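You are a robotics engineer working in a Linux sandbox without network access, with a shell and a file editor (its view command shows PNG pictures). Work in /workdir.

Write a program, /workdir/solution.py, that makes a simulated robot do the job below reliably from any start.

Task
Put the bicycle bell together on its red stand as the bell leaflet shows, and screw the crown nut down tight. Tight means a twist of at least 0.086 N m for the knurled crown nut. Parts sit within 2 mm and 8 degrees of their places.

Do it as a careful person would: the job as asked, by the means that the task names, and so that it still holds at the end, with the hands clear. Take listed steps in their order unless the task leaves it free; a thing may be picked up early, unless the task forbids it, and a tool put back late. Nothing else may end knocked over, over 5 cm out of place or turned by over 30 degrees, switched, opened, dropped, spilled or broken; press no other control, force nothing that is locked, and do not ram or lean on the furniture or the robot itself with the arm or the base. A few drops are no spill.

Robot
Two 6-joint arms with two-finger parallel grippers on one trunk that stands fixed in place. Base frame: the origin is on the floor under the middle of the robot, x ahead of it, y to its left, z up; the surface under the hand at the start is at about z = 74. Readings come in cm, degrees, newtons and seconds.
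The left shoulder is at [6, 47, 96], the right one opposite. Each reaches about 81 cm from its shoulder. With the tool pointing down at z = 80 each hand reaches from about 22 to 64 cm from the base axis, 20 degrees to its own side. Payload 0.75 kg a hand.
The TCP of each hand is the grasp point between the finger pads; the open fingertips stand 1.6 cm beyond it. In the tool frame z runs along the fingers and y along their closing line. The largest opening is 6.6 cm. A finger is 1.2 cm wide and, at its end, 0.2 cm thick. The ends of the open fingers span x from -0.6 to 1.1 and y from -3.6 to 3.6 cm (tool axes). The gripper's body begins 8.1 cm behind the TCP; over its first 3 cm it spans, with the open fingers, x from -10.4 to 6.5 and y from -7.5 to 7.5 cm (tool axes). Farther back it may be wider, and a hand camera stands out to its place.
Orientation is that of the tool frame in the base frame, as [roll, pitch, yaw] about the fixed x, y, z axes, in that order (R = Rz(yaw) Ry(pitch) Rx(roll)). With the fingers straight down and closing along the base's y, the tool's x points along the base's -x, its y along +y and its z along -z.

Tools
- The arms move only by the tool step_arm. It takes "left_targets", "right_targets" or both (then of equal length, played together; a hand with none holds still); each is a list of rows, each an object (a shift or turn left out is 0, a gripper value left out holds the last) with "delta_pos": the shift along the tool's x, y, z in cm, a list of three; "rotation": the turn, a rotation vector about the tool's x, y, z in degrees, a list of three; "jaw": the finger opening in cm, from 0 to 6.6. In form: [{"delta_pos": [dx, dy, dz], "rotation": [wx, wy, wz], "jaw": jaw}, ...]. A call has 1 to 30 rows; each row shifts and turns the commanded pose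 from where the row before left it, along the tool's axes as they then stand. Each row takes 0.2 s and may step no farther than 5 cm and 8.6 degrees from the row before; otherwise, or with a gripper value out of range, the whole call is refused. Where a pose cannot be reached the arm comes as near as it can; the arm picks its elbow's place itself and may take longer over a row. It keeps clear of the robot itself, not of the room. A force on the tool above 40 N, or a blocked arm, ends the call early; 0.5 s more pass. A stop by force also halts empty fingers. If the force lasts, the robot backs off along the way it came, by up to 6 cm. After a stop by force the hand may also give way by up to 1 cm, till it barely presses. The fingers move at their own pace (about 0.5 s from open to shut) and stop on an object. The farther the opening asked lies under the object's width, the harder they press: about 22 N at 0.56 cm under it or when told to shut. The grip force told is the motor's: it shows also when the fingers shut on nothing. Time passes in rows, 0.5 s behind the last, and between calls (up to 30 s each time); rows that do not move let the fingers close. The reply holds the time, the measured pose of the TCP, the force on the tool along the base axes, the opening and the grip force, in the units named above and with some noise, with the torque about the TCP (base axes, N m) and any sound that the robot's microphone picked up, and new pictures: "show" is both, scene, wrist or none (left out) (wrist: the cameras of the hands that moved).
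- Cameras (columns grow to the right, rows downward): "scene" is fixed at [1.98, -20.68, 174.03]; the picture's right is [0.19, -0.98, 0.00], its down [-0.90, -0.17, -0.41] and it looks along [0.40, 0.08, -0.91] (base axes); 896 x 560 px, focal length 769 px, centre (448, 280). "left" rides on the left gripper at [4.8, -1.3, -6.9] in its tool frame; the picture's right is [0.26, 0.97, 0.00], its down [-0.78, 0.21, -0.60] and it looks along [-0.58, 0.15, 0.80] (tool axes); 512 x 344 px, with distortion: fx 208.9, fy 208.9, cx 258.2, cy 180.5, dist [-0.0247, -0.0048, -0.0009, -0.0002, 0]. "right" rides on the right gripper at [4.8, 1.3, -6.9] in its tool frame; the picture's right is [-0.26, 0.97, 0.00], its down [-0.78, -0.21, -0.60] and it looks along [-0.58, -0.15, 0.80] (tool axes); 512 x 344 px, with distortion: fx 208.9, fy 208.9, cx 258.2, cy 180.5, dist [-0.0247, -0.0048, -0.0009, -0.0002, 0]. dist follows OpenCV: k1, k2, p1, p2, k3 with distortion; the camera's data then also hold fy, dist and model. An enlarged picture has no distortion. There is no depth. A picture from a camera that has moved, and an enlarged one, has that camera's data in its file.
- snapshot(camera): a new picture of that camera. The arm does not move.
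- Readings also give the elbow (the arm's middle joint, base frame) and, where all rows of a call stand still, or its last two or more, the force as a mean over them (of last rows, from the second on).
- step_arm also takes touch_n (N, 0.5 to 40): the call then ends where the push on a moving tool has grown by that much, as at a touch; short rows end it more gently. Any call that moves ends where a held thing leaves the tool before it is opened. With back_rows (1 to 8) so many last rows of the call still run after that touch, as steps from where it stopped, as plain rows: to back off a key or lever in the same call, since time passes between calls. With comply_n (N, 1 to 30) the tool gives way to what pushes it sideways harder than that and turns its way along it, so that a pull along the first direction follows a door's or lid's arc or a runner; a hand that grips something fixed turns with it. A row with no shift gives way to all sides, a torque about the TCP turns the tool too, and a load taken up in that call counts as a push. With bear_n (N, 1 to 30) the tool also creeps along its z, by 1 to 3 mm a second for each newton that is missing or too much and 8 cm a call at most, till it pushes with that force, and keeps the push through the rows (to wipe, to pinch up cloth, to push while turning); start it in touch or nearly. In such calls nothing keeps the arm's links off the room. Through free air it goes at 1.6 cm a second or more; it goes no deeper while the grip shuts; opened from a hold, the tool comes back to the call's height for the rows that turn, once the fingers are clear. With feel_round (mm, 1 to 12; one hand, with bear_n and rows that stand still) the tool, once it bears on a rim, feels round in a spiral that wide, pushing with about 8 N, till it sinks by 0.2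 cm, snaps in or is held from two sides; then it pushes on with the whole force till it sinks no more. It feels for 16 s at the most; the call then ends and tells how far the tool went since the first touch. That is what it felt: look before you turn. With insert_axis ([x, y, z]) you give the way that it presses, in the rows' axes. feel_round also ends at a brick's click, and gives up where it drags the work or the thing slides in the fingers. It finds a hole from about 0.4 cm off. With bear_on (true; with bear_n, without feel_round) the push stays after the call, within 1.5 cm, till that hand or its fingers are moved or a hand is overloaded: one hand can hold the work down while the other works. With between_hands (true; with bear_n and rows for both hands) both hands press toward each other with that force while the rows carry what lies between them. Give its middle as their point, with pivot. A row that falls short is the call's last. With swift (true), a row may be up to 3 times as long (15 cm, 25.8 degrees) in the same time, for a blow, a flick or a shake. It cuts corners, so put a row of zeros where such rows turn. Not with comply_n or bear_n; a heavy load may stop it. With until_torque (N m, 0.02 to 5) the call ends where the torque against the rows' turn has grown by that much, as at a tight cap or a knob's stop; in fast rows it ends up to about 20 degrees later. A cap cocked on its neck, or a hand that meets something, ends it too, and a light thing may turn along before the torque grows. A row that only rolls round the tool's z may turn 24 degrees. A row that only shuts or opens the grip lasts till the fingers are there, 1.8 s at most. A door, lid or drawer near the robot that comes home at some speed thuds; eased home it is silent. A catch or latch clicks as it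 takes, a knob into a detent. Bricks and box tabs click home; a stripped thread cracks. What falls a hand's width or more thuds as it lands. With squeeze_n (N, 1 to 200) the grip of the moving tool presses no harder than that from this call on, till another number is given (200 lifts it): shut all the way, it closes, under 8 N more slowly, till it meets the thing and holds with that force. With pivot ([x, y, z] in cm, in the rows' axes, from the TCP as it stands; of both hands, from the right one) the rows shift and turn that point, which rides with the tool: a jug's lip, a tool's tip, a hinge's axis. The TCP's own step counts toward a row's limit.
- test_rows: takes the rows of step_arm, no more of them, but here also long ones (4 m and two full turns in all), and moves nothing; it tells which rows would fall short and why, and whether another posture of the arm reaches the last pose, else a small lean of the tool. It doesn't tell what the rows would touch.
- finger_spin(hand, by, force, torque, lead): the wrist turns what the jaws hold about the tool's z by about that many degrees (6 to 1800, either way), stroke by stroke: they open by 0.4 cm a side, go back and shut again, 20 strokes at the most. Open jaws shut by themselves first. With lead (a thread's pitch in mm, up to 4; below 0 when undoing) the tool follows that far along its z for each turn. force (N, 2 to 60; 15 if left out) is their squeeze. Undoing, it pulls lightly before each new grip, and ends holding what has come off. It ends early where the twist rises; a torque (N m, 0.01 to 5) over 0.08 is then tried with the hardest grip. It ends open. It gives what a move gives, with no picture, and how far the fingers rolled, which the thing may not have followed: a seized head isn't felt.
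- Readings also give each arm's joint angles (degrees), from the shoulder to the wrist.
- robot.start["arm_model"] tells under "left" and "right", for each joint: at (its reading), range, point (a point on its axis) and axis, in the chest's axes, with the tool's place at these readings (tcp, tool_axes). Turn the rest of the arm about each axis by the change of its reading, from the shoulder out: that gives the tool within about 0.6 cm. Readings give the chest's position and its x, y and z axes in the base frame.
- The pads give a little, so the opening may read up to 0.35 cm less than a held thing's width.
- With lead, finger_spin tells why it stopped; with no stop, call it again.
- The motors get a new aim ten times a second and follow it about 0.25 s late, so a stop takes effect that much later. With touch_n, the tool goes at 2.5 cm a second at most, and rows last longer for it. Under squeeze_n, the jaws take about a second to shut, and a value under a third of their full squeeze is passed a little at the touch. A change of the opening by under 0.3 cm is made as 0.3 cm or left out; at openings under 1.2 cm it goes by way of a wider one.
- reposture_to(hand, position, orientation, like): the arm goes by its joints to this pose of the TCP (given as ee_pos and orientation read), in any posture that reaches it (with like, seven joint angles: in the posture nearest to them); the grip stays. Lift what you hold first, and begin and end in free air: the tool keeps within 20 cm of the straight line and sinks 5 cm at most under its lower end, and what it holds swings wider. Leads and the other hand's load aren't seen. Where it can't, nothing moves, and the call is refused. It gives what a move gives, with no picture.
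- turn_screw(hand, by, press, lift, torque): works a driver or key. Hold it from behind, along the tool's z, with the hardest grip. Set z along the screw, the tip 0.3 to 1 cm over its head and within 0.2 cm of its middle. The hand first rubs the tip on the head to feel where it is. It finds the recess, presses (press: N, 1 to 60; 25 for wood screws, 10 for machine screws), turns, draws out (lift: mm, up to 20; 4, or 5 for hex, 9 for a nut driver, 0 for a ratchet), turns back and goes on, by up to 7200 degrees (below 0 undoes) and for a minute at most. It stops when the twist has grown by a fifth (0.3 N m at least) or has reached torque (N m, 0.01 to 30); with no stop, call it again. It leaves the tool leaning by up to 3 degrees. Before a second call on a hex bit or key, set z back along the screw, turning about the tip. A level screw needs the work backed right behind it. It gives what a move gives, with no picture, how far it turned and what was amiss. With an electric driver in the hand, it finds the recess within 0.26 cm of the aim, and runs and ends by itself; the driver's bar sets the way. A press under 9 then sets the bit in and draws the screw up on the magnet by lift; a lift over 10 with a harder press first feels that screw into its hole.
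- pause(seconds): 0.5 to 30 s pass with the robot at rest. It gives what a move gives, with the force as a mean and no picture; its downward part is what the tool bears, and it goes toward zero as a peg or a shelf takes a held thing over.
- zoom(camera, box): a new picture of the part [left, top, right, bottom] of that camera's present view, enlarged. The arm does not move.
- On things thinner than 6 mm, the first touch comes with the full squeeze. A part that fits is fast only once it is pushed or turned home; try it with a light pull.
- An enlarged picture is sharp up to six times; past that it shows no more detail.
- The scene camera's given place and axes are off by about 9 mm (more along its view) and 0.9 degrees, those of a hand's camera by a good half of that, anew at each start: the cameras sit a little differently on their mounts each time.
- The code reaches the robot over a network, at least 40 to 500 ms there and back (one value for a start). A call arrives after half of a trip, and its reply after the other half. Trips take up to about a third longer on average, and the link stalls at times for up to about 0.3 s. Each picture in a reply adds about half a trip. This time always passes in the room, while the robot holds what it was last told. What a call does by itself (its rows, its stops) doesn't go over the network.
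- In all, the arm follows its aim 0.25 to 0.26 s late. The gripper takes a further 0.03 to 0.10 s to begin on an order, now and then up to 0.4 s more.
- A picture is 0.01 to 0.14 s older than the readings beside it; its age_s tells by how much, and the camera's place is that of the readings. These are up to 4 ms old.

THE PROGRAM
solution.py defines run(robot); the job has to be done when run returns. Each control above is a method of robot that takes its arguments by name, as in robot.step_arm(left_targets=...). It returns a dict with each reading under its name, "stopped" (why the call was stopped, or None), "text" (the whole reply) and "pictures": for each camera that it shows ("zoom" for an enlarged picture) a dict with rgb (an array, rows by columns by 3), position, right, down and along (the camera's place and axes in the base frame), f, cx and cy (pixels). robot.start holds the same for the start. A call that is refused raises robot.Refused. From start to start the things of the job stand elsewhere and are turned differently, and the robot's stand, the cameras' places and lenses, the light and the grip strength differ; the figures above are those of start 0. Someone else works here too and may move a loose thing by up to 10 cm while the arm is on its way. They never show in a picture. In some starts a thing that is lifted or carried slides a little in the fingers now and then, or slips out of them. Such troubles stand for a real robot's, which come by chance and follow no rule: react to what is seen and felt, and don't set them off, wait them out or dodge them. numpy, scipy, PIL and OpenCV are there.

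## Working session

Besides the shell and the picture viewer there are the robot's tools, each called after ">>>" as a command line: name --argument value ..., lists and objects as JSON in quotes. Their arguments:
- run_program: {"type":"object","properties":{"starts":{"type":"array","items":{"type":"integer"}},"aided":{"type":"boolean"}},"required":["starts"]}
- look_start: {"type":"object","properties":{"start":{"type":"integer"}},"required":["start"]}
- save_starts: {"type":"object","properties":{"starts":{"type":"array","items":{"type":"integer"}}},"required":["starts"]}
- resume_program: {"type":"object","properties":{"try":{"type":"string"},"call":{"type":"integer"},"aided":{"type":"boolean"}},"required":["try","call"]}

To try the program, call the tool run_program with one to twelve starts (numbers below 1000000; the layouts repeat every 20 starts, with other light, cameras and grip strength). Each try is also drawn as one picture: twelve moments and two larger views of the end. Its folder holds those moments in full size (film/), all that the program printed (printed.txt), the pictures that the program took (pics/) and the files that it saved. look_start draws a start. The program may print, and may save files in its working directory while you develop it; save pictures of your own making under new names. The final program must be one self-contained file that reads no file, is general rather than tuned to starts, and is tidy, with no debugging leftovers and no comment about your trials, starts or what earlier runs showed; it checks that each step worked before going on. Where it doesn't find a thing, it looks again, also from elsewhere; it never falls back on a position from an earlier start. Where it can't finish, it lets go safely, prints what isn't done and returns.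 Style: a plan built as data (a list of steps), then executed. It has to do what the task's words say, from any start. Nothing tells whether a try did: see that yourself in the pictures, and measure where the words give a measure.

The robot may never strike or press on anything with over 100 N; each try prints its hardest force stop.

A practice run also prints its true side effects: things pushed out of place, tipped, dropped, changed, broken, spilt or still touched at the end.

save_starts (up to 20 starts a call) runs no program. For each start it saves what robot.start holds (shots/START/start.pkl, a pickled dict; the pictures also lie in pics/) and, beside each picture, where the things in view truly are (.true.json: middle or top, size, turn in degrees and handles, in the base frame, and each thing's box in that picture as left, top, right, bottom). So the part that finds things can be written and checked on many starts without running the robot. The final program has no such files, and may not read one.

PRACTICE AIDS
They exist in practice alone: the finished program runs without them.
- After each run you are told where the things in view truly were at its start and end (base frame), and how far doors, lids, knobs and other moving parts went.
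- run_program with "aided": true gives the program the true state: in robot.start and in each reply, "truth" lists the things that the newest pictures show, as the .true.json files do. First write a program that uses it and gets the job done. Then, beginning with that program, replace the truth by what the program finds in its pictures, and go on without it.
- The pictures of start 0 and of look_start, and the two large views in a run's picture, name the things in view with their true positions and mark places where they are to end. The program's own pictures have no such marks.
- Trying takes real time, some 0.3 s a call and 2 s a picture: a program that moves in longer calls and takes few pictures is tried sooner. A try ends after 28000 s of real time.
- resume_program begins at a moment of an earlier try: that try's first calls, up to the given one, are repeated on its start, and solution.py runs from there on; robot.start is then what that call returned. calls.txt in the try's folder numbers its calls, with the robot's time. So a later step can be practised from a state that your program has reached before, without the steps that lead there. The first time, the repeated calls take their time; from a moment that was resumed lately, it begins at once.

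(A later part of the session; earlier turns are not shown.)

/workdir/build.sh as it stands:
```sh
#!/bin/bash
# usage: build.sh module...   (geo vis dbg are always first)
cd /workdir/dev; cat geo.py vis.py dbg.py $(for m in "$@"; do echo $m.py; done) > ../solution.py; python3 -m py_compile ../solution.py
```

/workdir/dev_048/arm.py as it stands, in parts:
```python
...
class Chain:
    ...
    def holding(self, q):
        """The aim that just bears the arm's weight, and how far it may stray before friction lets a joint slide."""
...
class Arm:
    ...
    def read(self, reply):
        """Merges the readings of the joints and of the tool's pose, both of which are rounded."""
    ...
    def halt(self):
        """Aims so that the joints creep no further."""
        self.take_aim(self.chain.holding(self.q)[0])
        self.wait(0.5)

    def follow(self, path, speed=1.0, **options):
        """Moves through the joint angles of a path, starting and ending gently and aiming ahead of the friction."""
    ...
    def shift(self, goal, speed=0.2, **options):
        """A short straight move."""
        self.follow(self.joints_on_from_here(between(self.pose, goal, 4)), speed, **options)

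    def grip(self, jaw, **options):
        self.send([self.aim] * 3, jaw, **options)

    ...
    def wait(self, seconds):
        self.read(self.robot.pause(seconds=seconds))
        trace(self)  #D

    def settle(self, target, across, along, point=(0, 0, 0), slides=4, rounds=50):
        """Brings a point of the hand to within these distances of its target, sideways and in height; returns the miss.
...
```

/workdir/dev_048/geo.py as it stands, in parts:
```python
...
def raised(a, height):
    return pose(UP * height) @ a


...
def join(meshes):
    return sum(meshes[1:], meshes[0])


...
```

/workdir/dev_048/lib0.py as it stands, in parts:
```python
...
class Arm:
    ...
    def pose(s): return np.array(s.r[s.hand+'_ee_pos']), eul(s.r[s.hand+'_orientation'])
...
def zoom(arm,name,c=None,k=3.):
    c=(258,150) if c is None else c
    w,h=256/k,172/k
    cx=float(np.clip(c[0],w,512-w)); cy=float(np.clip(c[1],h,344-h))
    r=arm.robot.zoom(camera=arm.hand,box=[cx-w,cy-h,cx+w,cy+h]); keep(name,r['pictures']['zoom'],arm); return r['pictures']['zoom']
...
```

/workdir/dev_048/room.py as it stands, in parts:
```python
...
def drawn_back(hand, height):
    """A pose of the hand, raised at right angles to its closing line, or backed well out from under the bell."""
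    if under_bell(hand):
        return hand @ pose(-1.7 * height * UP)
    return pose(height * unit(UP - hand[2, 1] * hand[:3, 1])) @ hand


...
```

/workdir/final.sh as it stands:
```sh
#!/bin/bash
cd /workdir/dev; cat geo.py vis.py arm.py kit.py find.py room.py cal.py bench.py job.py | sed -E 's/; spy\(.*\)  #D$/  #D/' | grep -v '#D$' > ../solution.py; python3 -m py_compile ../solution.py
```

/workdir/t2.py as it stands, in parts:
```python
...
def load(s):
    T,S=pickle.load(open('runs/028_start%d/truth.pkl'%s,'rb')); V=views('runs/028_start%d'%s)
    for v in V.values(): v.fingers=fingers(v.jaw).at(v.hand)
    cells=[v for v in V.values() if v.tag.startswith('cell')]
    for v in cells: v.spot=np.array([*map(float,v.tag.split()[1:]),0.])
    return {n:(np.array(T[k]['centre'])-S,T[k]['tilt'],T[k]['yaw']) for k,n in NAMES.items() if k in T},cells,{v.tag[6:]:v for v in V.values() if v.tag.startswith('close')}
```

```bash
cd /workdir && cat > peek.py <<'E'
def show(robot, tag, hand):
    for t in robot.snapshot(camera=hand).get('truth', []):
        if any(k in t['name'] for k in ('rotor', 'striker', 'dome')):
            print(tag, t['name'], t['centre'], 'yaw', t['yaw'], 'tilt', t.get('tilt'))


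def run(robot):
    r = robot.pause(seconds=.5)
    hand = max(('left', 'right'), key=lambda h: r[h + '_grip_force'])
    print(hand, r[hand + '_width'], r[hand + '_grip_force'], r[hand + '_contact_force'], r[hand + '_ee_pos'], r[hand + '_orientation'])
    show(robot, 'before', hand)
    robot.step_arm(**{hand + '_targets': [{'jaw': 6.38}, {}, {}]})
    show(robot, 'released', hand)
    robot.pause(seconds=2)
    show(robot, 'later', hand)
E
cp peek.py solution.py; sed -n '1560,1575p' runs/049_start956/calls.txt
```

```text
1560 2713.0 s step_arm
1561 2713.9 s reposture_to
1562 2715.1 s pause
1563 2715.3 s zoom
1564 2716.8 s zoom
1565 2725.1 s step_arm
1566 2727.0 s step_arm
1567 2727.8 s reposture_to
1568 2729.0 s pause
1569 2729.2 s zoom
1570 2732.2 s step_arm
1571 2733.1 s reposture_to
1572 2734.3 s pause
1573 2734.5 s zoom
1574 2735.9 s pause
1575 2736.8 s reposture_to
```

>>> resume_program --try "049_start956" --call 1622 --aided true

```text
start 956: the program ran to its end; ended at 2827 s after 6 calls; force stops 0; side effects: none; picture: runs/051_start956/film.png
truly, at the start (base frame, cm): thumb lever middle [43.5, -25.6, 75.5], turned -2.0 degrees; return spring middle [52.3, -26.1, 74.3], turned -144.0 degrees; white gear middle [40.5, 12.5, 75.9], turned -90.0 degrees; brass pinion middle [40.5, 20.0, 76.0], turned -90.0 degrees; green rotor middle [48.5, 13.5, 76.2], turned -90.0 degrees; striker ring middle [48.8, 21.0, 75.9], turned -90.0 degrees; striker ring middle [55.6, 21.0, 75.9], turned -90.0 degrees; chrome dome middle [36.1, 6.0, 76.0], turned -169.0 degrees; knurled crown nut middle [36.8, -16.9, 75.5], turned -153.0 degrees; bell stand middle [49.0, 1.0, 79.7], turned -90.0 degrees; bell board middle [48.0, 1.0, 75.1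], turned -90.0 degrees
truly, at the end (base frame, cm): thumb lever middle [46.6, -0.4, 81.8], turned -87.0 degrees; chrome dome middle [49.0, 1.0, 82.7], turned 58.0 degrees; knurled crown nut middle [36.8, -16.9, 75.5], turned -153.0 degrees; bell stand middle [49.0, 1.0, 79.7], turned -90.0 degrees; bell board middle [48.0, 1.0, 75.1], turned -90.0 degrees; orange t-shirt middle [78.7, 6.5, 76.6], its own corners (two of the hem, then the upper outer ends) [[76.4, 12.0, 74.6], [81.1, 9.5, 74.2], [75.3, 5.6, 74.1], [93.3, 6.7, 74.7]], the middle of its top edge [82.5, 2.6, 74.2], 20% lying open; bell leaflet middle [75.0, -26.5, 87.3], turned -90.0 degrees; folded orange t-shirt middle [77.5, 29.2, 77.1], turned -89.0 degrees; cage nut middle [59.0, -51.5, 76.1], turned -90.0 degrees; cage nut middle [59.0, -58.0, 76.1], turned -90.0 degrees; folded orange t-shirt middle [78.0, 29.8, 75.0], turned -91.0 degrees; worn pulley middle [60.0, -65.5, 76.1], turned -90.0 degrees
left 5.5 8.7 [4.1, -1.8, 7.8] [48.56, 1.25, 83.01] [-175.1, -24.7, -79.5]
before green rotor [49.0, 1.0, 82.5] yaw -90.0 tilt 0
before striker ring [49.0, 2.6, 82.5] yaw -36.0 tilt 0
before striker ring [49.0, -0.4, 82.5] yaw 165.0 tilt 0
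before chrome dome [49.0, 1.0, 82.7] yaw 57.0 tilt 3
released green rotor [49.0, 1.0, 82.5] yaw -90.0 tilt 0
released striker ring [49.0, 2.6, 82.5] yaw -36.0 tilt 0
released striker ring [49.0, -0.4, 82.5] yaw 165.0 tilt 0
released chrome dome [49.0, 1.0, 82.7] yaw 58.0 tilt 1
later green rotor [49.0, 1.0, 82.5] yaw -90.0 tilt 0
later striker ring [49.0, 2.6, 82.5] yaw -36.0 tilt 0
later striker ring [49.0, -0.4, 82.5] yaw 165.0 tilt 0
later chrome dome [49.0, 1.0, 82.7] yaw 58.0 tilt 1
```

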